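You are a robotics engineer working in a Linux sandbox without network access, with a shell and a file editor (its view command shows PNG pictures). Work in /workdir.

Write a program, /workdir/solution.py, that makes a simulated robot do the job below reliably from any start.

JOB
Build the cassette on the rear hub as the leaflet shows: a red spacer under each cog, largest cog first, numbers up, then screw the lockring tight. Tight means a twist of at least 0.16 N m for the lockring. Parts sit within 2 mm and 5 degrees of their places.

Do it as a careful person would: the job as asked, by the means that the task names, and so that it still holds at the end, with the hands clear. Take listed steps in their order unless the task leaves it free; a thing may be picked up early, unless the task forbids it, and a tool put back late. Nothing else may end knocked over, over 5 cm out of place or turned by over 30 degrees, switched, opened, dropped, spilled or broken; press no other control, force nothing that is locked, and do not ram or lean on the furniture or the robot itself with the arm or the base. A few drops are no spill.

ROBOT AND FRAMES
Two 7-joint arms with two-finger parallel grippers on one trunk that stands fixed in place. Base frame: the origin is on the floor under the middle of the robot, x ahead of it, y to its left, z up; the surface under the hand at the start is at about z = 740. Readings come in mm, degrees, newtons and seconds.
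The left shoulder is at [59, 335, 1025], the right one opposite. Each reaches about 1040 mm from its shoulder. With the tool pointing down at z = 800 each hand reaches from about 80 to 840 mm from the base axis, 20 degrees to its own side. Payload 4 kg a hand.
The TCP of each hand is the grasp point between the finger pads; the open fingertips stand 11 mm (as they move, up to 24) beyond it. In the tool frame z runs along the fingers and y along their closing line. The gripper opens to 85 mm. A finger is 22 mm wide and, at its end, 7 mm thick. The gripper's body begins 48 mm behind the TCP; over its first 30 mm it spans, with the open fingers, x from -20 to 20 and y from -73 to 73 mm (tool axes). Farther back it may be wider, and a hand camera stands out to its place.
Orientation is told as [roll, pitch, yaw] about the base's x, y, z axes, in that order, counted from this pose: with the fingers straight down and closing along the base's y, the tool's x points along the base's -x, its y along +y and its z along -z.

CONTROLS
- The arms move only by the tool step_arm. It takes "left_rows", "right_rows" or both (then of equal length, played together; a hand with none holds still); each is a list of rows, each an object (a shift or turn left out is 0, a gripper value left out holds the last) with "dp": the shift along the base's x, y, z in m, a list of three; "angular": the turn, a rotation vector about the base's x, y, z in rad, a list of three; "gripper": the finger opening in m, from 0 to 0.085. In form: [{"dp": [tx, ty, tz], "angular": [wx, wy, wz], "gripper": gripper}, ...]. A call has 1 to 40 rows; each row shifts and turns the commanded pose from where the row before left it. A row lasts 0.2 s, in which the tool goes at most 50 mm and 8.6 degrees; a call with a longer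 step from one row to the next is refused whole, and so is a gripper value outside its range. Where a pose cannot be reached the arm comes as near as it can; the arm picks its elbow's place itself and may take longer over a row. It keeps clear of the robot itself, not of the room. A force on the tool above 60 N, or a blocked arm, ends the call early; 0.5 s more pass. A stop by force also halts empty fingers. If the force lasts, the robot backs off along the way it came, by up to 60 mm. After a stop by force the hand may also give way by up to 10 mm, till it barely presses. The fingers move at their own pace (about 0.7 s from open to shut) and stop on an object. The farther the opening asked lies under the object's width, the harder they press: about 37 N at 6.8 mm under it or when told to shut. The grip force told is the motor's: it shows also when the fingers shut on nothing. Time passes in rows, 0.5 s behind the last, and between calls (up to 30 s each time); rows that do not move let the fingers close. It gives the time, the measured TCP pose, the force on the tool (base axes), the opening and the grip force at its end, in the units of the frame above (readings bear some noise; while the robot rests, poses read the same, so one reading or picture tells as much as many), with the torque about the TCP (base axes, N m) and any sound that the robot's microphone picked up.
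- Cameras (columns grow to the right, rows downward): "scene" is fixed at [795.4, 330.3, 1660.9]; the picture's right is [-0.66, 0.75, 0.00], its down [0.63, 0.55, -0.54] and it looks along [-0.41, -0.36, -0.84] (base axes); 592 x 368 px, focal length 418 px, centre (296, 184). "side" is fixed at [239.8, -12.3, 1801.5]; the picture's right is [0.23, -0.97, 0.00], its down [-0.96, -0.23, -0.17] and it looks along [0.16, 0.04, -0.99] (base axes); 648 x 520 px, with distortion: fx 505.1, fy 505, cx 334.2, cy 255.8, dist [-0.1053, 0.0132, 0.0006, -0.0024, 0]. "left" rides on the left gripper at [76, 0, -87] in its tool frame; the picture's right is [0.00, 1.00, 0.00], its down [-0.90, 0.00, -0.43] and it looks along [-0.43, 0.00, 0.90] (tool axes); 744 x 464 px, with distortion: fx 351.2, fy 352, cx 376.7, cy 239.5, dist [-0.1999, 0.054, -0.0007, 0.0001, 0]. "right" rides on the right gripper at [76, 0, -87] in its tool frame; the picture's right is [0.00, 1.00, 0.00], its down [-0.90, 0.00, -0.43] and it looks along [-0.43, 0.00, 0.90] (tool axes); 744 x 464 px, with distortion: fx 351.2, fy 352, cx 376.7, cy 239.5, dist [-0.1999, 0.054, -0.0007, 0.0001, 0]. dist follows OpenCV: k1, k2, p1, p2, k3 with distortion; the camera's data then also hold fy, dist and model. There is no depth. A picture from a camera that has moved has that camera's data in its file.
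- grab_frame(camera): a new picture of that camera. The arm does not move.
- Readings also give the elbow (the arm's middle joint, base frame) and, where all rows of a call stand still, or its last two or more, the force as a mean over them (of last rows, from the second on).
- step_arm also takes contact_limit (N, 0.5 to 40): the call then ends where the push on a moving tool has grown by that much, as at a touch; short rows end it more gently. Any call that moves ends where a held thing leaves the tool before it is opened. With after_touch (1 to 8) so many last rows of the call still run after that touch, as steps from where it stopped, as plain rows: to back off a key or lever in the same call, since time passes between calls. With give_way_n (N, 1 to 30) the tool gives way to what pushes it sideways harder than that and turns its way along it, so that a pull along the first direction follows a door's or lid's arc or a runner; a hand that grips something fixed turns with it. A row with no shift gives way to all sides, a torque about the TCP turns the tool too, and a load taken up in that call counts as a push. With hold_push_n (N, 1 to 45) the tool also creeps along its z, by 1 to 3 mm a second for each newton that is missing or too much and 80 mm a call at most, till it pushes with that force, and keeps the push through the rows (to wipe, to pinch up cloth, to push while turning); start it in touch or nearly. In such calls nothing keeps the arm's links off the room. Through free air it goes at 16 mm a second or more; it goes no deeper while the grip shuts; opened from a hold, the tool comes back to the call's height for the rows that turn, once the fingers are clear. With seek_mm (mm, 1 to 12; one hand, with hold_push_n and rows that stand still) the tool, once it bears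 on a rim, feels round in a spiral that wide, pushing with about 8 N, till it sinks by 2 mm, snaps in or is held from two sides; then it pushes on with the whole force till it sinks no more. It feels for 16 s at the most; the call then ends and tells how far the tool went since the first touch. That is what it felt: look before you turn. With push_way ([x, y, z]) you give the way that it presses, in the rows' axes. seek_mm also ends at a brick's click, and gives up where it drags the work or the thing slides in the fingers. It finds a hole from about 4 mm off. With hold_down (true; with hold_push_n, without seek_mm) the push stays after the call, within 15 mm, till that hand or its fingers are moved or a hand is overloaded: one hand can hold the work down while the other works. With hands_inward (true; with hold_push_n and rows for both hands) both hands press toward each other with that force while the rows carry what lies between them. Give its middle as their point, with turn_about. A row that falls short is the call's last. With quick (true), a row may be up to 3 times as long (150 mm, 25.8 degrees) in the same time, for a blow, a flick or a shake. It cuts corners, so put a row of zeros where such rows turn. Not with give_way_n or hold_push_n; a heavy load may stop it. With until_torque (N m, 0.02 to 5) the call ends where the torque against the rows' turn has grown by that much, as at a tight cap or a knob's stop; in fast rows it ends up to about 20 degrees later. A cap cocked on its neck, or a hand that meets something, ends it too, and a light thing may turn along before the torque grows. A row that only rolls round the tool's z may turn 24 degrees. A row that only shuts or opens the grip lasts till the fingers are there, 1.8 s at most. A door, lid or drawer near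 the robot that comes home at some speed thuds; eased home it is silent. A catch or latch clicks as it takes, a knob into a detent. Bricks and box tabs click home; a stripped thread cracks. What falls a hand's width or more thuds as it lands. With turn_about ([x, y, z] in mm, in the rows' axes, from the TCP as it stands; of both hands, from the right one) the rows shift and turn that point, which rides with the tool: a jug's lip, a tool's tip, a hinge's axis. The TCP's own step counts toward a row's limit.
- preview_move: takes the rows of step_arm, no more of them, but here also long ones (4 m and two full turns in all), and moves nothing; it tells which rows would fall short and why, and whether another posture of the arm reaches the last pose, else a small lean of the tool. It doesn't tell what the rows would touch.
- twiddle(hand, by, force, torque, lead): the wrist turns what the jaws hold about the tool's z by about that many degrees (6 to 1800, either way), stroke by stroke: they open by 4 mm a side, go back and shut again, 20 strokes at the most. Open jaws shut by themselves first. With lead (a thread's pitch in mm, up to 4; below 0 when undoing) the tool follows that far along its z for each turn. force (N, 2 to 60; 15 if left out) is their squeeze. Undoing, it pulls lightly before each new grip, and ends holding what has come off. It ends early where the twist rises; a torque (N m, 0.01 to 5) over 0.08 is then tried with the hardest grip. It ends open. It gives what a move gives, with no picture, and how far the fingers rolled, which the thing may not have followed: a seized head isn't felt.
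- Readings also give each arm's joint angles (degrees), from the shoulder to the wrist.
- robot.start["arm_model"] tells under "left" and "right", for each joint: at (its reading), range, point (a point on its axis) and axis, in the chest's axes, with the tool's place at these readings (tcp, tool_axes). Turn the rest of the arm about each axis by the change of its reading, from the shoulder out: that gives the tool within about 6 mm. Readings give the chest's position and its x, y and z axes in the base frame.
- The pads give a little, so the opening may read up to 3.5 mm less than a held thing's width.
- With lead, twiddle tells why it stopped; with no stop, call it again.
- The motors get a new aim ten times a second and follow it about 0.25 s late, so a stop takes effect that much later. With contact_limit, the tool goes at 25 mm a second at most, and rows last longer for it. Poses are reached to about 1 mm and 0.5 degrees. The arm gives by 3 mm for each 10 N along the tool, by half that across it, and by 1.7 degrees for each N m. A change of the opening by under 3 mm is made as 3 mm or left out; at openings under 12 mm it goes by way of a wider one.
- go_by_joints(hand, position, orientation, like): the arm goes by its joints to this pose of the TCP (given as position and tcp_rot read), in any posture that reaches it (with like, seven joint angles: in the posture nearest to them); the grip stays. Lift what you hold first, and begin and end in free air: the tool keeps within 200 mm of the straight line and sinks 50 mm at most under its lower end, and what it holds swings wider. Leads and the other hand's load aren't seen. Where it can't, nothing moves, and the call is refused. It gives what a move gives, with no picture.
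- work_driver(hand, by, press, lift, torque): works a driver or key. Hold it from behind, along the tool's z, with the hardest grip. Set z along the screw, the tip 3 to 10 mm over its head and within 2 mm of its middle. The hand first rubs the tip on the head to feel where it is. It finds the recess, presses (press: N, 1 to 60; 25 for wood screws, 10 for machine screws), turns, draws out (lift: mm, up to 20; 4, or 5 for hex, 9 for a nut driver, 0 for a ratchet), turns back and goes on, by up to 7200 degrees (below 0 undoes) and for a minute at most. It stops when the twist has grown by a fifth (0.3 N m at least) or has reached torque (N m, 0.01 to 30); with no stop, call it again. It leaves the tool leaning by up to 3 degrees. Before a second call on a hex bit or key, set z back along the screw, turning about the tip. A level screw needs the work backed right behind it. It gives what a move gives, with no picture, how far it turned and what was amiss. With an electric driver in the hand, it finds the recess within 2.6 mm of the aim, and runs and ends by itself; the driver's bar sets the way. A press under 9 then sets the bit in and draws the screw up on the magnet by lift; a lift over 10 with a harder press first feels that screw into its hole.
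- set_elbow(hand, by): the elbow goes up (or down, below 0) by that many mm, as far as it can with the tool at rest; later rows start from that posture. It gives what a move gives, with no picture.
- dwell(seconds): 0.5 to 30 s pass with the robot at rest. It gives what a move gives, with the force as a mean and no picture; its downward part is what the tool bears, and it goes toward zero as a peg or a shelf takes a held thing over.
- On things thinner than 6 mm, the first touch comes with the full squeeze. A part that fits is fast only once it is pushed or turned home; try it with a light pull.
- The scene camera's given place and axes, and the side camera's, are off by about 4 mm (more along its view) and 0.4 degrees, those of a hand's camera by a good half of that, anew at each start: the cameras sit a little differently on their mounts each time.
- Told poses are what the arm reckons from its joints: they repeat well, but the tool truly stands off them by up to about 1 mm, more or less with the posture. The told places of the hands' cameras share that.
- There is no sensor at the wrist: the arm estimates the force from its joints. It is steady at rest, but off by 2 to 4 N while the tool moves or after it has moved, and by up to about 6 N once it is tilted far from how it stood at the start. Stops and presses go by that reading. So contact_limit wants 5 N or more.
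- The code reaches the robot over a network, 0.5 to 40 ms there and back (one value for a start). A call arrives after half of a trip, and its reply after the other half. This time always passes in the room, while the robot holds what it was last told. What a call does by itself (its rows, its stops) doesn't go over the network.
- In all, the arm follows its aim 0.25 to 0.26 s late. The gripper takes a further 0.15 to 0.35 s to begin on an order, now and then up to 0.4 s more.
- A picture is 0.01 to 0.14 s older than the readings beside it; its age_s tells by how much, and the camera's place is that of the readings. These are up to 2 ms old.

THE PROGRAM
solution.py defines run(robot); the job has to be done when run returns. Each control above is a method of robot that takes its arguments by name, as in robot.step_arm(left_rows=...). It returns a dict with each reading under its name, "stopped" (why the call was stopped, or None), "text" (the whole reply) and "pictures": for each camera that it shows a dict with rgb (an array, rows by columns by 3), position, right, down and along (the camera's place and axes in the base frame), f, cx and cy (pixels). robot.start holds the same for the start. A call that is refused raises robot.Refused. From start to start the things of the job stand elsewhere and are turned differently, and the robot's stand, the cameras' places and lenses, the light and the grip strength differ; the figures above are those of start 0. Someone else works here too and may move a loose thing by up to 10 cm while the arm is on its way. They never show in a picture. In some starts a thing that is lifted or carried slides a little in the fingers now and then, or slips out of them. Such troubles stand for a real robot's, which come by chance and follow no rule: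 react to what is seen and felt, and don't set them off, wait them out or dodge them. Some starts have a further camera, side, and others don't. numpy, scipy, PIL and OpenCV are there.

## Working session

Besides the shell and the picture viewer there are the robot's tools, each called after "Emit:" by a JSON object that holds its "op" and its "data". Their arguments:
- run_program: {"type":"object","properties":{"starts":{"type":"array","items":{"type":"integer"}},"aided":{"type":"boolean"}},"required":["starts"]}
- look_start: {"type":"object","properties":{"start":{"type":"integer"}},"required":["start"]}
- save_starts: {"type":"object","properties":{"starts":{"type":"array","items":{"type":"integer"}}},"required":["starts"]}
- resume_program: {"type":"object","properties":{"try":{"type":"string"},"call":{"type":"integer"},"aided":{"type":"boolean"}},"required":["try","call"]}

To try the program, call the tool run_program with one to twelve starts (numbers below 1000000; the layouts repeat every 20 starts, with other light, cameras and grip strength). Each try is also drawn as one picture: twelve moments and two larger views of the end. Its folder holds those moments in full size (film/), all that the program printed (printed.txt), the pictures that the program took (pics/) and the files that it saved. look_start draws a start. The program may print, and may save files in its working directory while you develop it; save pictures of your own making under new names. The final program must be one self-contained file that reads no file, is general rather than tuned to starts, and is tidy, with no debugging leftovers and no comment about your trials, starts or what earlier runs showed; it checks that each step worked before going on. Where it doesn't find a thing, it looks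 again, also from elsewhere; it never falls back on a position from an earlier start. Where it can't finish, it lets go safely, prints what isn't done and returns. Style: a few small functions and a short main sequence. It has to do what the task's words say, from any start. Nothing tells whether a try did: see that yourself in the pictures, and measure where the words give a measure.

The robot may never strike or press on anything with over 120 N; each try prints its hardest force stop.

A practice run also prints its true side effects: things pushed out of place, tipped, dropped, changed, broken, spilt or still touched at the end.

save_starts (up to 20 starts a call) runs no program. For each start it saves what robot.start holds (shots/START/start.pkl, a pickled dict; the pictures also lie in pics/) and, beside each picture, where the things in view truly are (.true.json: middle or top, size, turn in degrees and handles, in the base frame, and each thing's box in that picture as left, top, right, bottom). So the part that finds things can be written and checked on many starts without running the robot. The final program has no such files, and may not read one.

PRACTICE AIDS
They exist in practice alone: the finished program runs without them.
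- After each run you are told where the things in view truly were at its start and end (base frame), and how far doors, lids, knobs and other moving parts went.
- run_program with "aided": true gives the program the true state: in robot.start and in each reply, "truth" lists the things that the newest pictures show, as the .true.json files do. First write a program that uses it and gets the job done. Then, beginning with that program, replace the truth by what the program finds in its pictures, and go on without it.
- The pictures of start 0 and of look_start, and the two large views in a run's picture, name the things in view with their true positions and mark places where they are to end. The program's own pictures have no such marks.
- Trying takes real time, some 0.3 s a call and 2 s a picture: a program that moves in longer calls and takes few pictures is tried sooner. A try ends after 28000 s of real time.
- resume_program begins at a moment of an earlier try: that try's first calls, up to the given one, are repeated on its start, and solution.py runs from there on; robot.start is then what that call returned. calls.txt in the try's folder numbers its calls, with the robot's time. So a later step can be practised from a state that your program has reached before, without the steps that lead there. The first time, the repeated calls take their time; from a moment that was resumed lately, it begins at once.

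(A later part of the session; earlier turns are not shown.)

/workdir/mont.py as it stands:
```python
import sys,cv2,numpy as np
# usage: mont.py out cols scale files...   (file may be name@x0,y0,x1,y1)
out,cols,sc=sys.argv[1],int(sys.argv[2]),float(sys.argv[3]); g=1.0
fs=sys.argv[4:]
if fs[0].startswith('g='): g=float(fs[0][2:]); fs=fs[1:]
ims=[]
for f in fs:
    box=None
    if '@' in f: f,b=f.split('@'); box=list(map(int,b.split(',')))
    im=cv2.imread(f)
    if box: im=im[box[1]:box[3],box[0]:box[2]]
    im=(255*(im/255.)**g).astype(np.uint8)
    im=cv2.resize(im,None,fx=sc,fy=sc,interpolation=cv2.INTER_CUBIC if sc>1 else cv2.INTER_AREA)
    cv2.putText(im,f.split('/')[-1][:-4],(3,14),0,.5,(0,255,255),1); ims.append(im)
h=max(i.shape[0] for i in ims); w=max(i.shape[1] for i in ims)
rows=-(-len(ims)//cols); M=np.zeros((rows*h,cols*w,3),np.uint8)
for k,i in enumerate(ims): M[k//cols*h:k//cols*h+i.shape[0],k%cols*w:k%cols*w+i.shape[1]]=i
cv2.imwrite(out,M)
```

```bash
cd /workdir && sed -n 1,420p solution.py
```

```text
"""Build a bicycle cassette on the rear hub: eight spacers, eight cogs and the lockring.

Lengths are in mm, angles in degrees, and poses are 4 x 4 matrices in the base frame.
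A part's frame lies in the middle of its upper face; a cog's number is on its -x side.
"""
from collections import defaultdict, namedtuple
from contextlib import suppress
from itertools import chain, product

import cv2
import numpy as np
from scipy.optimize import least_squares
from scipy.spatial.transform import Rotation

TABLE_Z = 744.0           # top of the kit's mat, roughly; measured once the hub is found
TOOTH_COUNTS = (21, 19, 17, 16, 15, 14, 13, 12)
# Heights on the hub, from the end of its axle.
CAP_TOP, SPLINE_TOP, SPLINE_SEAT, STAND_FOOT = -4.3, -6.0, -42.0, -150.0
# How far behind the hub, in the kit's frame, the lockring's post and the leaflet stand.
LOCKRING_POST, LEAFLET_FOOT = 117.0, 182.0
SPACER_POST, COG_POST = 10.2, 16.1      # how high the kit's posts hold the parts over the mat
SPACER_THICKNESS, LOCKRING_FLANGE = 2.62, 3.8
WIDE_OPEN = 85.0
JAW_ROOM = 10.0           # how much wider than a part the jaws open to take it
WEDGE_OFFSET = 20.0       # how far off its middle the jaws wedge a cog that is wider than they open
SHALLOW_GRIP, DEEP_GRIP = 4.4, 8.5      # how far the fingertips go past the middle of a rim
TIGHT_TWIST = 0.17        # N m, with a margin over the 0.16 asked for
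BORE_RADIUS = 16.85
# How far off the axle, and how tilted, a part may hang on the splines' ends.
HANGS = ((1, 8), (3, 25), (5, 33), (9, 33), (7, 40), (11, 40), (9, 47), (14, 47), (14, 60))
LYING_LEVEL = (8, 8, 8, .01, .01)       # slack of a fit that keeps a part from tilting
UP = np.array([0.0, 0.0, 1.0])


class Trouble(Exception):
    """A step did not work."""


# ---------------------------------------------------------------- poses

def frame(position=(0, 0, 0), axes=np.eye(3)):
    pose = np.eye(4)
    pose[:3, :3], pose[:3, 3] = axes, position
    return pose


def shift(x=0.0, y=0.0, z=0.0):
    return frame((x, y, z))


def turn(order, *angles):
    return frame(axes=Rotation.from_euler(order, np.squeeze(angles), degrees=True).as_matrix())


def heading(way):
    """The level frame whose x runs along a direction."""
    return turn('z', np.degrees(np.arctan2(way[1], way[0])))


def apply(pose, points):
    """Points of a frame (or of a stack of frames) in the parent frame."""
    return points @ np.swapaxes(pose[..., :3, :3], -1, -2) + pose[..., None, :3, 3]


def tilt_of(pose):
    return np.degrees(np.arccos(np.minimum(np.abs(pose[..., 2, 2]), 1)))


def spokes(count):
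    angles = np.arange(count) * 2 * np.pi / count
    return np.column_stack([np.cos(angles), np.sin(angles), np.zeros(count)])


# ---------------------------------------------------------------- the parts

def circle(radius, side, wall=0.0, z=0.0, count=48):
    """Edge rows (point, normal away from the material, depth of the wall below it)."""
    out = spokes(count)
    return np.column_stack([out * radius + UP * z, out * side, np.full(count, wall)])


def cog_edges(teeth, pitch_radius):
    """Edge rows of a cog for a half-inch chain with a bore of nine splines."""
    half = np.array([[2.2, -3.25, -.57, .82], [3.55, -1.65, -.9, .44], [4.5, .5, -.93, .37]])
    gullet = np.vstack([half, half * [-1, 1, -1, 1], [0, -3.9, 0, 1]])
    rows = np.zeros((len(gullet), 7))
    rows[:, [0, 1, 3, 4]] = gullet * [1, -1, 1, -1] - [0, pitch_radius, 0, 0]

    def around(rows, count, phase=0.0):
        turns = [turn('z', (k + phase) * 360 / count)[:3, :3] for k in range(count)]
        return np.vstack([np.column_stack([rows[:, :3] @ t.T, rows[:, 3:6] @ t.T, rows[:, 6]])
                          for t in turns])

    tip = np.array([[0, -pitch_radius - 2.5, 0, 0, -1, 0, 0]])
    return np.vstack([around(rows, teeth), around(tip, teeth, .5), circle(BORE_RADIUS, -1)])


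class Part:
    """A ring-shaped part: its looks, its size, and where it was last seen."""

    def __init__(self, name, look, edges, radius, band, thickness, teeth=0):
        self.name, self.look, self.edges = name, look, edges
        self.radius, self.band, self.thickness, self.teeth = radius, band, thickness, teeth
        self.rim = min(thickness, LOCKRING_FLANGE)       # thickness where the jaws take it
        self.spins = [turn('z', k * 120 / teeth) for k in (0, -1, 1)] if teeth else [np.eye(4)]
        self.too_wide = 2 * radius > WIDE_OPEN
        self.pose, self.home = None, None         # where it is, and where it stood in the kit
        self.face_up = False                      # whether it was seen to lie the right way up
        self.tried, self.doubted = [], []         # grasps tried, places where it was not

    @property
    def is_home(self):
        return np.linalg.norm((self.pose - self.home)[:3, 3]) < 9


def cog(teeth):
    pitch_radius = 6.35 / np.sin(np.pi / teeth)
    return Part(f'{teeth}T cog', 'bright', cog_edges(teeth, pitch_radius), pitch_radius + 2,
                (17.1, pitch_radius - 4.1), 1.8, teeth)


def spacer(number):
    edges = np.vstack([circle(20.5, 1, 2.4), circle(17.75, -1, 2.4)])
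    return Part(f'spacer {number}', 'red', edges, 20.5, (17.75, 20.5), SPACER_THICKNESS)


def lockring():
    edges = np.vstack([circle(20.2, 1, LOCKRING_FLANGE), circle(11.1, -1, 8, count=24)])
    return Part('lockring', 'dark', edges, 20, (10.6, 20), 10)


def axle_cap():
    edges = np.vstack([circle(8.3, 1, 1.65), circle(4.7, -1, -3.4)])
    return Part('hub', 'bright', edges, 8.5, (5, 8.5), 3)


# ---------------------------------------------------------------- seeing

class Picture:
    """A camera picture, with maps that are high on metal, red, dark, green and blue things."""

    def __init__(self, shot, mount_error=np.eye(4)):
        axes = np.column_stack([shot['right'], shot['down'], shot['along']])
        self.told = frame(shot['position'], axes)
        self.pose = self.told @ mount_error
        self.focal = np.array([shot['f'], shot.get('fy', shot['f'])])
        self.centre = np.array([shot['cx'], shot['cy']])
        self.dist = shot.get('dist', np.zeros(5))
        rgb = cv2.GaussianBlur(shot['rgb'].astype(np.float32), (0, 0), .6)
        r, g, b = np.log(rgb + .4 * np.median(rgb)).transpose(2, 0, 1)
        self.maps = {'bright': (r + 2 * b) / 3, 'red': r - g, 'dark': r + 1.5 * b - 3 * g,
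                     'green': g - np.maximum(r, b), 'blue': b - (r + g) / 2}

    def pixels(self, points):
        local = (points - self.pose[:3, 3]) @ self.pose[:3, :3]
        x, y = np.moveaxis(local[..., :2] / np.maximum(local[..., 2:], 1), -1, 0)
        k1, k2, p1, p2, k3 = self.dist
        r2 = np.minimum(x * x + y * y, 2.5)
        radial = 1 + r2 * (k1 + r2 * (k2 + r2 * k3))
        bent = [x * radial + 2 * p1 * x * y + p2 * (r2 + 2 * x * x),
                y * radial + 2 * p2 * x * y + p1 * (r2 + 2 * y * y)]
        return np.stack(bent, -1) * self.focal + self.centre

    def read(self, look, pixels):
        """A map's values at some pixels; outside the picture it goes on as at the border."""
        table = pixels.reshape(-1, pixels.shape[-2], 2).astype(np.float32)
        values = [cv2.remap(self.maps[look], table[i:i + 30000], None, cv2.INTER_LINEAR,
                            borderMode=cv2.BORDER_REPLICATE) for i in range(0, len(table), 30000)]
        return np.vstack(values).reshape(pixels.shape[:-1])

    def plan_view(self, look, middle, half, cell):
        """The map as seen from straight above on a level square, and that square's points."""
        steps = np.arange(-half, half + cell / 2, cell)
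        grid = np.stack(np.meshgrid(steps, steps, 0, indexing='ij'), -1)[:, :, 0] + middle
        pixels = self.pixels(grid)
        inside = ((pixels > 0) & (pixels < self.maps[look].shape[::-1])).all(-1)
        return np.where(inside, self.read(look, pixels), np.median(self.maps[look])), grid


def ring_spots(picture, part, middle, half, count):
    """The places near a point that look most like a ring of the part's colour and size."""
    cell = part.band[0] / 11
    view, grid = picture.plan_view(part.look, middle, half + 1.3 * part.radius, cell)
    band = cv2.dilate(view, np.ones((3, 3)))
    radii = np.array([np.mean(part.band), .5 * part.band[0], 1.3 * part.radius]) / cell
    score = 0
    for way in spokes(16)[:, :2]:
        on, inside, outside = (np.roll(layer, -np.round(way * radius).astype(int), (0, 1))
                               for layer, radius in zip((band, view, view), radii))
        score = score + np.tanh(3 * (on - inside)) + np.tanh(3 * (on - outside))
    score = cv2.GaussianBlur(score, (0, 0), 1)
    peaks = (score == cv2.dilate(score, np.ones((9, 9))))
    peaks &= np.abs(grid - middle).max(-1) <= half
    return grid[peaks][np.argsort(-score[peaks])[:count]]


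def edge_steps(picture, part, poses, reach):
    """For each pose and edge point: how sharply the map falls across it, at 13 offsets."""
    points = apply(poses, part.edges[:, :3])
    normals = apply(poses, part.edges[:, 3:6]) - poses[:, None, :3, 3]
    axis = poses[:, None, :3, 2]
    sight = points - picture.pose[:3, 3]
    wall_shows = (sight * normals).sum(-1) * (sight * axis).sum(-1) > 0
    points = points - axis * (wall_shows * part.edges[:, 6])[..., None]
    here = picture.pixels(points)
    per_mm = picture.pixels(points + normals) - here
    pixel = np.linalg.norm(sight, axis=-1).mean() / picture.focal[0]
    offsets = np.linspace(-4 / 3, 4 / 3, 17) * max(reach, 2.5 * pixel)
    values = picture.read(part.look, here[:, :, None] + per_mm[:, :, None] * offsets[:, None])
    across = np.cross(np.cross(axis, normals), sight)
    across /= np.linalg.norm(across, axis=-1, keepdims=True)
    return values[..., :-4] - values[..., 4:], offsets[2:-2], points, normals, across


def fit(pictures, part, guesses, slack=(8, 8, 8, 25, 25), reach=4.0):
    """Draw each guessed pose onto the part's edges; gives the best pose and its match (0 to 1).

    slack tells how far the guesses may be off: along x, y, z and about x, y.
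    """
    poses = start = np.array(guesses).reshape(-1, 4, 4)
    poses, swell = poses.copy(), np.zeros((len(poses), 1))
    spin_slack = 30 if part.teeth else .1
    stiffness = np.diag(np.r_[slack[:3], np.radians([*slack[3:], spin_slack]), 1] ** -2.0)
    for span in reach * np.array([1, 1, .8, .6, .5, .4, .3, .25, .2, .2, .2]):
        turned = Rotation.from_matrix(poses[:, :3, :3] @ start[:, :3, :3].transpose(0, 2, 1))
        drift = np.hstack([(poses - start)[:, :3, 3], turned.as_rotvec(), swell])
        matrix, pull = stiffness, -drift @ stiffness
        for picture in pictures:
            steps, offsets, points, normals, across = edge_steps(picture, part, poses, span)
            sharp = np.maximum(steps, 1e-4) ** 3 * np.exp(-(offsets / offsets[-1]) ** 2)
            found = sharp @ offsets / sharp.sum(-1) - swell
            weight = 8 * np.clip(steps.max(-1) / .25, 0, 1) ** 2
            weight = weight / (offsets[-1] ** 2 + (2.5 * found) ** 2)
            slope = (across * normals).sum(-1, keepdims=True)
            rows = np.dstack([across, np.cross(points - poses[:, None, :3, 3], across), slope])
            matrix = matrix + np.einsum('sni,sn,snj->sij', rows, weight, rows, optimize=True)
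            pull = pull + np.einsum('sni,sn->si', rows, weight * found * slope[..., 0])
        step = np.linalg.solve(matrix, pull[..., None])[..., 0]
        poses[:, :3, :3] = Rotation.from_rotvec(step[:, 3:6]).as_matrix() @ poses[:, :3, :3]
        poses[:, :3, 3] += step[:, :3]
        swell = swell + step[:, 6:]
    match = np.mean([edge_match(picture, part, poses) for picture in pictures], 0)
    best = np.argmax(match - tilt_of(poses) / 400)
    return poses[best], match[best]


def edge_match(picture, part, poses):
    steps = edge_steps(picture, part, poses, 1.2)[0]
    own = steps[..., 5:8].max(-1) - .5 * np.maximum(steps[..., [0, -1]].max(-1), 0)
    return np.clip(own / .12, 0, 1).mean(-1)


def read_number(picture, part, pose):
    """A cog's pose turned by whole teeth to where its number is, or None if none shows."""
    height = min(6.8, .8 * (part.band[1] - part.band[0]) - .45)
    text = np.zeros((40, 140), np.uint8)
    for left, letter in zip((30, 56, 87), f'{part.teeth}T'):
        cv2.putText(text, letter, (left, 34), cv2.FONT_HERSHEY_SIMPLEX, 1.35, 255, 4)
    cell = height / 32
    blur = np.linalg.norm(pose[:3, 3] - picture.pose[:3, 3]) / picture.focal[0] / cell
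    text = -cv2.GaussianBlur(text.astype(np.float32), (0, 0), max(blur, 2))[8:34, 14:126]
    down, right = np.mgrid[-17:17, -62:62] * cell
    patch = np.stack([.1 - np.mean(part.band) - down, -right, 0 * down], -1)
    poses = [pose @ turn('z', k * 360 / part.teeth) for k in range(part.teeth)]
    scores = [cv2.matchTemplate(picture.read('bright', picture.pixels(apply(p, patch))), text,
                                cv2.TM_CCOEFF_NORMED).max() for p in poses]
    return poses[np.argmax(scores)] if max(scores) > .76 else None


# ---------------------------------------------------------------- the hands

TOOL_DOWN = turn('y', 180)
ARM_REACH, WRIST_TO_TCP = 715.0, 310.0


def finger_reach(opening):
    """How far the fingertips stand beyond the TCP; they swing forward as they shut."""
    return .89 * np.sqrt(57.15 ** 2 - (min(opening, WIDE_OPEN) / 2 - 4.9) ** 2) - 27.3


class Hand:
    """One arm with its gripper and camera."""

    def __init__(self, robot, side):
        self.robot, self.side, self.reply = robot, side, robot.start
        self.sign = 1 if side == 'left' else -1
        self.shoulder = np.add(robot.start['chest position'],
                               robot.start['arm_model'][side]['point'][1])
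        self.mount_error = np.eye(4)
        self.hub = None          # the end of the axle, as this arm reckons it
        self.load = None         # pose of the held part in the tool frame

    def reading(self, name):
        return self.reply[f'{self.side}_{name}']

    @property
    def pose(self):
        return shift(*self.reading('position')) @ turn('xyz', self.reading('tcp_rot')) @ TOOL_DOWN

    def command(self, control, **arguments):
        """Use a control that moves the arm; if it is refused or broken off, read the arm anew."""
        try:
            self.reply = getattr(self.robot, control)(**arguments)
        except self.robot.Refused as refusal:
            self.reply = self.robot.dwell(seconds=.5)
            raise Trouble(refusal) from refusal

    def look(self):
        shot = self.robot.grab_frame(camera=self.side)['pictures'][self.side]
        return Picture(shot, self.mount_error)

    def stretch(self, pose):
        return np.linalg.norm(pose[:3, 3] - WRIST_TO_TCP * pose[:3, 2] - self.shoulder)

    def bearing(self, point):
        return np.degrees(np.arctan2(*(point[:2] - self.shoulder[:2])[::-1]))

    def lean_and_roll(self, pose):
        """The tool's lean as a rotation vector, and its roll (0 to 360) from the wrist's stop."""
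        axis = np.cross(UP, -pose[:3, 2])
        lean = axis / max(np.linalg.norm(axis), 1e-9) * np.arccos(np.clip(-pose[2, 2], -1, 1))
        level = Rotation.from_rotvec(-lean).as_matrix() @ (pose @ TOOL_DOWN)[:3, :3]
        yaw = np.degrees(np.arctan2(level[1, 0], level[0, 0]))
        return lean, (yaw - self.bearing(pose[:3, 3])) % 360

    def leaning(self, pose, offset=np.eye(4)):
        """A pose with an offset, tipped toward the shoulder as far as the reach demands."""
        way = self.bearing(pose[:3, 3])
        for lean in range(0, 40, 2):
            tipped = frame(pose[:3, 3], (turn('zyz', -way, -lean, way) @ pose)[:3, :3]) @ offset
            if self.stretch(tipped) < ARM_REACH:
                break
        return tipped

    def down_at(self, point, roll, offset=np.eye(4)):
        upright = shift(*point) @ turn('z', roll + self.bearing(point)) @ TOOL_DOWN
        return self.leaning(upright, offset)

    def above(self, pose):
        """A pose drawn back along the fingers to above everything on the bench."""
        climb = max(0, self.hub[2, 3] + 45 - pose[2, 3])
        return self.leaning(pose @ shift(z=-climb / max(-pose[2, 2], .3)))

    def rows(self, goals, step, turn_step=7.5):
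        """Rows from the present pose through the goals, round the way that the wrist can go."""
        rows, start = [], self.pose
        lean, roll = self.lean_and_roll(start)
        roll += 360 * round((180 - self.sign * self.reading('joint angles')[6] - roll) / 360)
        for goal in goals:
            new_lean, new_roll = self.lean_and_roll(goal)
            if abs((new_roll - roll + 180) % 360 - 180) < 20:
                new_roll += 360 * round((roll - new_roll) / 360)
            yaws = roll + self.bearing(start[:3, 3]), new_roll + self.bearing(goal[:3, 3])
            way = goal[:3, 3] - start[:3, 3]
            angle = abs(yaws[1] - yaws[0]) + np.degrees(np.linalg.norm(new_lean - lean))
            count = int(max(np.linalg.norm(way) / step, angle / turn_step)) + 1
            leans = Rotation.from_rotvec(np.linspace(lean, new_lean, count + 1))
            spins = Rotation.from_rotvec(np.outer(np.radians(np.linspace(*yaws, count + 1)), UP))
            turns = leans * spins
            rows += [{'dp': (way / count / 1000).tolist(), 'angular': w.tolist()}
                     for w in (turns[1:] * turns[:-1].inv()).as_rotvec()]
            start, lean, roll = goal, new_lean, new_roll
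        return rows

    def play(self, rows, **options):
        """Play rows; tells whether a touch ended them early."""
        for first in range(0, len(rows), 40):
            self.command('step_arm', **{f'{self.side}_rows': rows[first:first + 40]}, **options)
            stopped = self.reply['stopped']
            if not stopped:
                continue
            if 'left the tool' in stopped and self.load is not None:
                self.load = None
                raise Trouble('it slipped out of the fingers')
            if 'left the tool' not in stopped and not options:
                raise Trouble(stopped)
            return 'left the tool' not in stopped
        return False

    def can_reach(self, goals):
        rows = self.rows(goals, 150, 30)[:40]
        return 'fall short' not in self.robot.preview_move(**{f'{self.side}_rows': rows})['text']

    def move(self, goal, opening=None, step=None):
        for _ in range(3):
            rows = self.rows([goal], step or (45 if self.load is None else 25))
            if opening is not None:
                rows[0]['gripper'] = min(opening, WIDE_OPEN) / 1000
            self.play(rows + [{}])
            if np.linalg.norm((self.pose - goal)[:3, 3]) < 6:
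                return
        raise Trouble(f'the {self.side} hand fell short of its goal')

    def feel(self, goal, step=4.0, force=8.0):
        """Move slowly toward a pose; tells whether something was touched on the way."""
        return self.play(self.rows([goal], step, 4), contact_limit=force)

    def grip(self, opening):
        """Open or shut the jaws, going on where rubbing fingertips end the call early."""
        for _ in range(3):
            self.play([{'gripper': float(np.clip(opening, 0, WIDE_OPEN)) / 1000}, {}, {}])
            if not self.reply['stopped']:
                return

    def rise(self):
        if self.pose[2, 3] < self.hub[2, 3] + 40:
            self.move(self.above(self.pose))

    def travel(self, goal, opening=None):
        """Go to a pose over the top of things, unless it is close by."""
        ahead = np.linalg.inv(self.pose) @ goal
        if np.hypot(*ahead[:2, 3]) > 15 or np.trace(ahead[:3, :3]) < 2.96:
            self.rise()
            if goal[2, 3] < self.hub[2, 3] + 40:
                self.move(self.above(goal), opening)
        self.move(goal, opening)

    def is_twisted(self, limit):
        """Whether rolling the hand has dragged the elbow round, toward the shoulder's stops."""
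        _, raised, swung, *_ = self.reading('joint angles')
```

```bash
cd /workdir && fs=""; for d in runs/081_*; do f=$(ls $d/pics/*.png | tail -1); s=${d##*start}; cp $f /tmp/end_$s.png; fs="$fs /tmp/end_$s.png"; done; python mont.py /tmp/ends.png 3 0.75 g=0.7 $fs
```

```text
(no output)
```

View /tmp/ends.png

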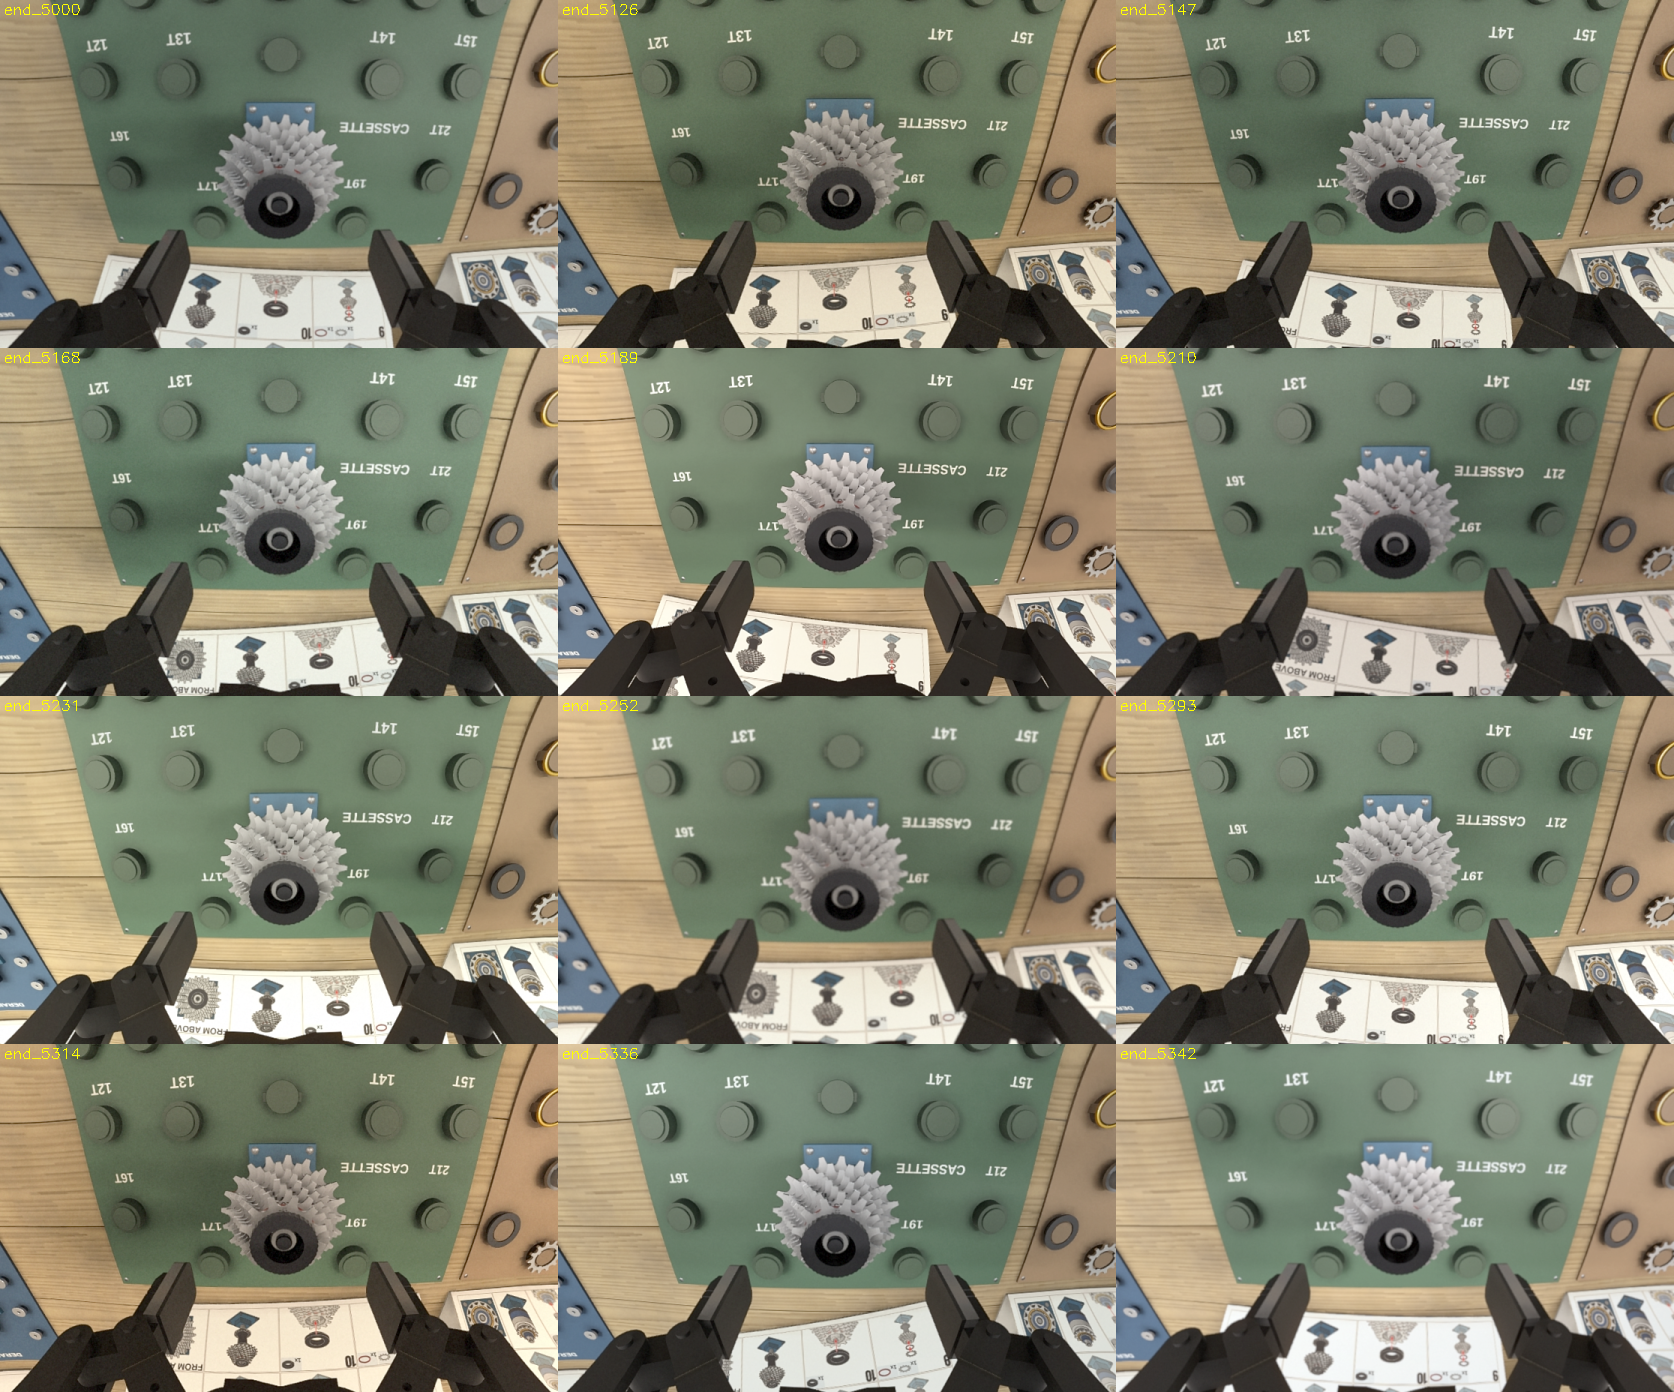

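```bash
cd /workdir && sed -n 420,840p solution.py
```

```text
        _, raised, swung, *_ = self.reading('joint angles')
        return abs(swung) > limit or raised < -limit / 4

    def park(self):
        """Go aside and bring the elbow back up over the arm."""
        x, y, z = self.hub[:3, 3]
        place = np.array([max(x - 130, 430), y + 380 * self.sign, z + 160])
        roll = np.clip(self.lean_and_roll(self.pose)[1], 40, 320)
        with suppress(Trouble):
            if np.linalg.norm(self.pose[:3, 3] - place) > 30:
                self.travel(self.down_at(place, roll))
        with suppress(Trouble):
            if self.is_twisted(30) and self.pose[2, 3] > z + 120:
                first, last = -self.sign * self.bearing(place), self.sign * (180 - roll)
                self.command('go_by_joints', hand=self.side, position=self.reading('position'),
                             orientation=self.reading('tcp_rot'),
                             like=[float(angle) for angle in (first, 20, 0, 80, 0, 80, last)])


# ---------------------------------------------------------------- finding the hub and the parts

class Bench:
    """What is known of the work: the hands, the parts in building order, the kit's posts."""

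    def __init__(self, robot):
        self.robot = robot
        self.hands = [Hand(robot, 'left'), Hand(robot, 'right')]
        self.loose = [part for k, teeth in enumerate(TOOTH_COUNTS)
                      for part in (spacer(k + 1), cog(teeth))] + [lockring()]
        self.built, self.posts = [], []
        self.hand = self.hands[0]

    @property
    def hub(self):
        return self.hands[0].hub

    def use(self, hand):
        """Make this the working hand, and clear the other out of its way."""
        self.hands[hand is self.hands[0]].park()
        if hand.is_twisted(60):
            hand.park()
        self.hand = hand
        return hand

    def upright_hand(self):
        """Work with a hand that reaches the hub with its fingers straight down."""
        over = self.hub @ shift(z=60) @ TOOL_DOWN
        return self.use(min(self.hands, key=lambda hand: (max(hand.stretch(over), ARM_REACH),
                                                          hand is not self.hand)))

    def height(self, part):
        """How far a part's lower face is over the mat."""
        return part.pose[2, 3] - part.thickness - self.hub[2, 3] - STAND_FOOT

    def seat(self, part):
        """The height, from the axle's end, of the next part's lower face once it is on."""
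        if part.look == 'dark':
            return SPLINE_TOP - 1.5
        return SPLINE_SEAT + sum(done.thickness for done in self.built)

    def top_cog(self, part):
        """The height of the cog that the fingertips meet when they put the next part on."""
        return self.seat(part) - SPACER_THICKNESS * bool(part.teeth)


def stand_place(pictures):
    """Roughly where the hub's blue stand is: the bluest spot with green mat all round it."""
    score = 0
    for picture in pictures:
        (green, grid), (blue, _) = (picture.plan_view(look, np.array([550, 0, TABLE_Z]), 500, 4)
                                    for look in ('green', 'blue'))
        score = score + (cv2.blur((blue > .15) * 1.0, (19, 19))
                         * cv2.blur((green > .08) * 1.0, (55, 55)) ** 2)
    return grid[np.unravel_index(np.argmax(score), score.shape)]


def see_cap(picture, hub, half=0):
    """The hub's pose as the bright cap on its axle shows it, or None."""
    cap, guess = axle_cap(), hub @ shift(z=CAP_TOP)
    spots = ring_spots(picture, cap, guess[:3, 3], half, 4) if half else [guess[:3, 3]]
    pose, match = fit([picture], cap, [frame(spot, hub[:3, :3]) for spot in spots],
                      (4, 4, .01, .01, .01), 2.5)
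    return frame(pose[:3, 3] - UP * CAP_TOP, hub[:3, :3]) if match > .6 else None


def view_axle(hand):
    """Pictures of the axle from all round, each with the pixel at the middle of its cap."""
    sights = []
    for roll, aside, height in ((40, 0, 110), (40, -60, 50), (40, 0, 40), (180, 0, 40),
                                (180, 30, 130), (320, 0, 40)):
        roll = 180 + (roll - 180) * hand.sign
        hand.move(hand.down_at(hand.hub[:3, 3], roll, shift(aside, 0, -height)), WIDE_OPEN)
        picture = hand.look()
        hub = see_cap(picture, hand.hub, 12 if sights else 45)
        if hub is not None:
            sights.append((picture, picture.pixels(hub[:3, 3] + UP * CAP_TOP)))
            hand.hub = hub
        elif not sights:
            break
    if len(sights) < 5:
        raise Trouble('the hub was not found')
    return sights


def adjust(hand, sights, *touched):
    """Make the hub's place and the camera's error agree with the sights and touched heights."""
    def misfit(values):
        hand.mount_error = shift(*values[3:6]) @ turn('xyz', values[6:])
        errors = [values[3:6] / 2.5, values[6:] / .25, [(values[2] - z) / .1 for z in touched]]
        for picture, pixel in sights:
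            picture.pose = picture.told @ hand.mount_error
            errors.append((picture.pixels(values[:3] + UP * CAP_TOP) - pixel) / .5)
        return np.concatenate(errors)

    found = least_squares(misfit, np.r_[hand.hub[:3, 3], np.zeros(6)]).x
    hand.hub[:3, 3] = found[:3]
    hand.mount_error = shift(*found[3:6]) @ turn('xyz', found[6:])


def calibrate(hand):
    """Find the hub and the camera's place on its mount: view the axle all round, then touch it."""
    sights = view_axle(hand)
    adjust(hand, sights)
    above = hand.down_at(hand.hub[:3, 3], 180 + 140 * hand.sign, shift(z=-finger_reach(0) - 16))
    hand.grip(0)
    hand.move(above)
    if not hand.feel(above @ shift(z=34), 1, 5):
        raise Trouble('the axle was not felt')
    adjust(hand, sights, (hand.pose @ shift(z=finger_reach(0)))[2, 3] - .08 * tilt_of(above))
    hand.rise()


def find_hub(bench):
    """Find the hub for both hands; if it is not where it seemed to be, look again from above."""
    pictures = [Picture(shot) for shot in bench.robot.start['pictures'].values()]
    for retry in bench.hands + [None]:
        for hand in bench.hands:
            hand.hub, hand.mount_error = shift(*stand_place(pictures) - UP * STAND_FOOT), np.eye(4)
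        try:
            calibrate(bench.use(bench.hands[1]))
            bench.hands[0].hub = bench.hands[1].hub.copy()
            return calibrate(bench.use(bench.hands[0]))
        except Trouble:
            if retry is None:
                raise
            bench.use(retry).travel(retry.down_at(np.array([400, 100 * retry.sign, 1130]),
                                                  180 - 145 * retry.sign))
            pictures = [retry.look()]


def lying_ways(part):
    """Turns that a part may have when it lies flat or leans on something."""
    leans = [turn('zyz', -way, tilt, way) for tilt, count in ((0, 1), (18, 6), (36, 10))
             for way in np.arange(count) * 360 / count]
    return np.array([lean @ spin for lean in leans for spin in part.spins])


def plausible(bench, part, pose):
    """Whether a part can rest there: on the bench or the hub, and not where another part is."""
    x, y, z = pose[:3, 3] - bench.hub[:3, 3]
    on_hub = np.hypot(x, y) < 50 and bench.seat(part) - 1 < z < 25
    on_bench = STAND_FOOT - 12 < z < STAND_FOOT + 45 and np.hypot(x, y) > 30
    taken = [other.pose[:3, 3] for other in bench.loose if other is not part
             and other.look == part.look and other.pose is not None]
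    return (on_hub or on_bench) and all(np.linalg.norm(pose[:2, 3] - p[:2]) > 14 for p in taken)


def sightings(bench, picture, part, fussy):
    """Where a part may be in a picture of the kit, as (merit, pose); fussy keeps to the mat."""
    middle = bench.hub[:3, 3]
    spots = list(ring_spots(picture, part, middle + UP * (STAND_FOOT + 12), 330, 14))
    for height in (0, bench.seat(part) + part.thickness):
        spots += list(ring_spots(picture, part, middle + UP * height, 35, 1))
    for spot in spots:
        pose, match = fit([picture], part, shift(*spot) @ lying_ways(part), reach=5)
        bore = picture.pixels(apply(pose, spokes(12) * .6 * part.band[0]))
        on_mat = np.sort(picture.read('green', bore))[-4] > .03
        away = np.linalg.norm(pose[:2, 3] - middle[:2])
        match -= .15 * sum(np.linalg.norm((pose - old)[:2, 3]) < 14 for old in part.doubted)
        if match > .62 and (not fussy or (match > .8 and (on_mat or away < 30))):
            yield match - away / 1000, pose


def overviews(bench):
    """Pictures of the kit, first from afar, then of each corner and from other sides."""
    for x, y, distance, roll in ((-10, 90, 430, 35), (110, 130, 300, 35), (-130, 150, 300, 35),
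                                 (0, 60, 280, 270), (20, 250, 380, 100), (60, 40, 300, 130)):
        for hand in bench.hands:
            target = bench.hub[:3, 3] + [x, y * hand.sign, STAND_FOOT]
            offset = shift(.36 * distance - 76, 0, 87 - .93 * distance)
            with suppress(Trouble):
                bench.use(hand).travel(hand.down_at(target, 180 + (roll - 180) * hand.sign, offset),
                                       WIDE_OPEN)
            yield hand.look()


def survey(bench):
    """Look over the kit till every loose part has a place; gives the pictures that it took.

    A cog half matches the next size, so the places are dealt out anew after each picture.
    """
    sought = [part for part in bench.loose if part.pose is None]
    pictures, views, seen = [], overviews(bench), defaultdict(list)
    while missing := [part for part in sought if part.pose is None]:
        pictures.append(next(views, None))
        if pictures[-1] is None:
            raise Trouble('not found: ' + ', '.join(part.name for part in missing))
        for kind, part in {(part.look, part.teeth): part for part in missing}.items():
            seen[kind] += sightings(bench, pictures[-1], part, fussy=len(pictures) <= 6)
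        offers = [(*offer, part) for part in sought for offer in seen[part.look, part.teeth]]
        for part in sought:
            part.pose = None
        for _, pose, part in sorted(offers, key=lambda offer: -offer[0]):
            if part.pose is None and plausible(bench, part, pose):
                part.pose = pose
    return pictures


def take_stock(bench):
    """Find every part. Raised ones stand on posts, and the cogs lie keyed as the hub is."""
    pictures = survey(bench)
    spacers = [part for part in bench.loose if part.look == 'red']
    places = sorted((part.pose for part in spacers),
                    key=lambda pose: np.hypot(*(pose - bench.hub)[:2, 3]))
    for part, pose in zip(spacers, places[:1] + places[:0:-1]):     # the handiest ones go on last
        part.pose = pose
    for part in bench.loose:
        part.home = shift(*part.pose[:3, 3])
    bench.posts = [(part.pose, 22 if part.teeth else 17) for part in bench.loose[:-1]
                   if bench.height(part) > 5]
    cogs, keyed = [part for part in bench.loose if part.teeth], []
    for picture in chain(pictures, overviews(bench)):
        poses = [read_number(picture, part, fit([picture], part, part.pose)[0]) for part in cogs]
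        keyed += [pose[:2, 0] for pose in poses if pose is not None]
        if len(keyed) >= 5:
            for hand in bench.hands:
                hand.hub = shift(*hand.hub[:3, 3]) @ heading(np.median(keyed, axis=0))
            return
    raise Trouble('the numbers on the cogs could not be read')


# ---------------------------------------------------------------- choosing a grasp

Grasp = namedtuple('Grasp', 'hand tool width on_mat firm')


def obstacles(bench, part):
    """Points near a part: on the hub and its stand, the posts, the leaflets and the other parts."""
    def disc(pose, radius, z=0.0):
        return apply(pose, np.vstack([spokes(int(r) + 1) * r + UP * z
                                      for r in np.arange(radius, 0, -10)]))

    hub, mat = bench.hub, bench.hub @ shift(z=STAND_FOOT)
    clouds = [disc(mat, 48, 6), disc(hub, 9), disc(hub, 17, SPLINE_TOP)]
    clouds += [disc(hub, 30, z) for z in np.arange(SPLINE_SEAT - 1, STAND_FOOT, -15)]
    clouds += [disc(pose, radius, -2) for pose, radius in bench.posts]
    clouds += [disc(mat @ shift(LOCKRING_POST), 13, 11)]
    clouds += [disc(other.pose, other.radius) for other in bench.built + bench.loose
               if other is not part and other.pose is not None]
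    clouds += [apply(mat, np.array([[LEAFLET_FOOT + .6 * z, y, z] for z in range(0, 260, 20)
                                    for y in range(-500, 500, 20)]))]
    points = np.vstack(clouds)
    return points[np.linalg.norm(points - part.pose[:3, 3], axis=1) < 260]


def hand_blocks(width):
    """The gripper as blocks (x from, x to, |y| from, |y| to, front z) that reach back along z."""
    half, tips = min(width + JAW_ROOM, WIDE_OPEN) / 2, finger_reach(width)
    return np.array([[-11, 11, min(width, WIDE_OPEN) / 2, half + 8, tips],
                     [-14, 14, half, half + 20, tips - 22], [-20, 20, -99, 62 + half / 4, -32],
                     [-52, 40, -99, 40, -66], [40, 92, -99, 16, -68], [-50, 85, -99, 50, -135]])


def clearance(tool, blocks, points):
    """The least room between the hand and some points, all along its way in."""
    x, y, z = apply(np.linalg.inv(tool), points).T[:, :, None]
    x0, x1, y0, y1, front = blocks.T
    return np.max([x0 - x, x - x1, y0 - abs(y), abs(y) - y1, z - front], 0).min()


def lowest(tool, blocks):
    corners = [(x, side * y1, front) for x0, x1, _, y1, front in blocks
               for x in (x0, x1) for side in (-1, 1)]
    return apply(tool, np.array(corners))[:, 2].min()


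def grip_depth(bench, part):
    """How far past the middle of its rim to take a part, so that it still gets onto the splines."""
    if part.look == 'dark':
        return 6
    room = SPLINE_TOP - 4.5 - bench.top_cog(part) + part.thickness / 2
    return np.clip(room, SHALLOW_GRIP, DEEP_GRIP)


def grasps(part, face, style, depth):
    """Ways to take a part whose upper face is given: (tool pose, width, lean).

    It is taken 'across', 'pinched' between bore and rim, or 'wedged' in jaws too narrow for it.
    With no depth to reach into, as at a cog that lies flat, the corners of leaning pads bite.
    """
    count, place, width = part.teeth or 18, np.eye(4), 2 * part.radius - .3
    leans, corner = ((0, -10, 10, -20, 20, -30, 30), 0) if depth else ((45, 30), 9.8)
    if style == 'wedged':
        place, leans = shift(WEDGE_OFFSET), leans[:5]
    if style == 'pinched':
        inner = 13 if depth else 16.2
        place, width = shift(y=(part.radius + inner) / 2), part.radius - inner
    rim = face @ shift(z=-part.rim / 2)
    for spin, lean in product(np.arange(count) * 360 / count, leans):
        bite = depth - 8 * abs(np.sin(np.radians(lean))) * (0 < depth < DEEP_GRIP)
        for flip in (0, 180) if part.teeth % 2 or style == 'pinched' else (0,):
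            across = place @ turn('z', flip) if style == 'pinched' else turn('z', flip) @ place
            tool = rim @ turn('z', spin) @ across @ turn('y', lean) @ TOOL_DOWN
            yield tool @ shift(corner, 0, bite - finger_reach(width)), width, lean


def grasp_styles(bench, part):
    """The ways and depths in which the part can be taken where it lies."""
    depth = grip_depth(bench, part)
    if part.is_home or not part.teeth:
        return [('wedged' if part.too_wide else 'across', depth)]
    flat = bench.height(part) < 3
    styles = [('pinched', 0 if flat else SHALLOW_GRIP), ('across', 0 if flat else depth)]
    return styles[:1] if part.too_wide else styles


def first_lift(on_mat):
    """How far a part goes straight up: off its peg, or from the mat to over the posts."""
    return shift(z=24 if on_mat else 8)


def crowding(tool, width, points, on_mat=False):
    """A cost for a pose in which the hand has little room."""
    blocks, lifted = hand_blocks(width), first_lift(on_mat) @ tool
    room = min(clearance(tool, blocks, points), clearance(lifted, blocks, points))
    return .5 * max(0, 4 - room) + 3 * max(0, -room) + min(0, room) ** 2


def awkwardness(bench, hand, route):
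    """A cost for going through poses near the arm's limits, far round or far to the other side."""
    rolls = np.array([hand.lean_and_roll(pose)[1] for pose in [hand.pose] + route])
    stretches = np.array([hand.stretch(pose) for pose in route])
    across = hand.sign * (bench.hub - route[0])[1, 3]
    beyond = stretches.max() - ARM_REACH, 290 - stretches.min(), abs(rolls[1:] - 180).max() - 165
    return (np.abs(rolls[1] - [rolls[0], 180 - 145 * hand.sign]).sum() / 200 + stretches.max() / 200
            + max(0, *beyond) + max(0, across - 110) / 20
            + tilt_of(np.linalg.inv(route[0]) @ route[1]) / 6)


def handiest(bench, options):
    """Of some (cost, route, grasp), the cheapest grasp whose route its arm can follow."""
    refused = []
    for _, route, grasp in sorted(options, key=lambda option: option[0]):
        fingers = grasp.tool[:3, 2]
        if any(old.hand is grasp.hand and old.tool[:3, 2] @ fingers > .99 for old in refused):
            continue
        if bench.use(grasp.hand).can_reach(route):
            return grasp
        refused.append(grasp)
    raise Trouble('it is out of reach')


def plan_grasp(bench, part, hands):
    """The handiest grasp that is clear of things and in reach, a firm one also at the hub."""
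    points, options = obstacles(bench, part), []
    for style, depth in grasp_styles(bench, part):
        firm = depth > 0 and style != 'pinched'
        for tool, width, lean in grasps(part, part.pose, style, depth):
            lack = max(0, bench.hub[2, 3] + STAND_FOOT - lowest(tool, hand_blocks(width)))
            tool, on_mat = shift(z=lack) @ tool, lack > 0 or not depth
            cost = abs(lean - 45 * (not depth)) / (8 if depth == DEEP_GRIP else 3)
            cost += max(0, -lean) / 12 + tilt_of(tool) / 20
            cost += lack / 3 + 3 * max(0, 1.5 + lack - depth)
            cost += crowding(tool, width, points, on_mat) + 8 * (style == 'pinched')
            cost += sum(2 * (np.trace(tool[:3, :3].T @ old[:3, :3]) > 2.8) for old in part.tried)
            for hand in hands:
                at_hub = hand.hub @ shift(z=30) @ np.linalg.inv(part.pose) @ tool
                route = [hand.above(tool), tool] + [at_hub] * firm
                options.append((cost + awkwardness(bench, hand, route), route,
                                Grasp(hand, tool, width, on_mat, firm)))
    return handiest(bench, options)


# ---------------------------------------------------------------- picking up

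def is_thread_up(bench, pictures, part):
    """Whether the lockring lies upside down: its flange is low, and it matches better so."""
    over = part.pose @ shift(z=-part.rim) @ turn('x', 180)
    upright, inverted = (fit(pictures, part, pose, LYING_LEVEL)[1] for pose in (part.pose, over))
    return bench.height(part) < -2 and inverted > upright + .03


def rest_on_post(hand, part):
    """Views tell a height poorly, so hold a part that lies on its post to the post's height."""
    post = hand.hub[2, 3] + STAND_FOOT + (COG_POST if part.teeth else SPACER_POST)
    over = part.pose[2, 3] - part.thickness - post
    if part.is_home and tilt_of(part.pose) < 3 and abs(over) < 5:
        part.pose = shift(z=np.clip(over, -.5, .5) - over) @ part.pose


def examine(bench, part):
    """Measure a loose part from two sides close by, and look for a cog's number."""
    hand, tool, width, *_ = plan_grasp(bench, part, bench.hands)
    guesses = [part.pose, *shift(*part.pose[:3, 3]) @ lying_ways(part)]
    over = part.pose[:3, 3] + UP * max(hand.hub[2, 3] + 45 - part.pose[2, 3], 80)
    aside = shift(60 if tool[2, 0] > .25 else -76)
    roll = np.clip(hand.lean_and_roll(tool)[1], 30, 330)
    for side in (roll, roll + np.copysign(100, 180 - roll)):      # the hub may block one view
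        hand.travel(hand.down_at(over, side, aside), WIDE_OPEN)
        pictures = [hand.look()]
        if fit(pictures, part, guesses, reach=5)[1] > .6:
            break
    hand.travel(tool @ shift(z=-55), width + JAW_ROOM)
    pictures.append(hand.look())
    pose, match = fit(pictures, part, guesses, reach=5)
    level, level_match = fit(pictures, part, shift(*pose[:3, 3]) @ heading(pose[:, 0]), LYING_LEVEL)
    if tilt_of(pose) < 3 or (level_match > match - .1 and not part.teeth):
        pose = level
    numbered = [read_number(picture, part, pose) for picture in pictures if part.teeth]
    numbered = [found for found in numbered if found is not None]
    if match < (.3 if part.look == 'red' else .5 if numbered else .65):
```

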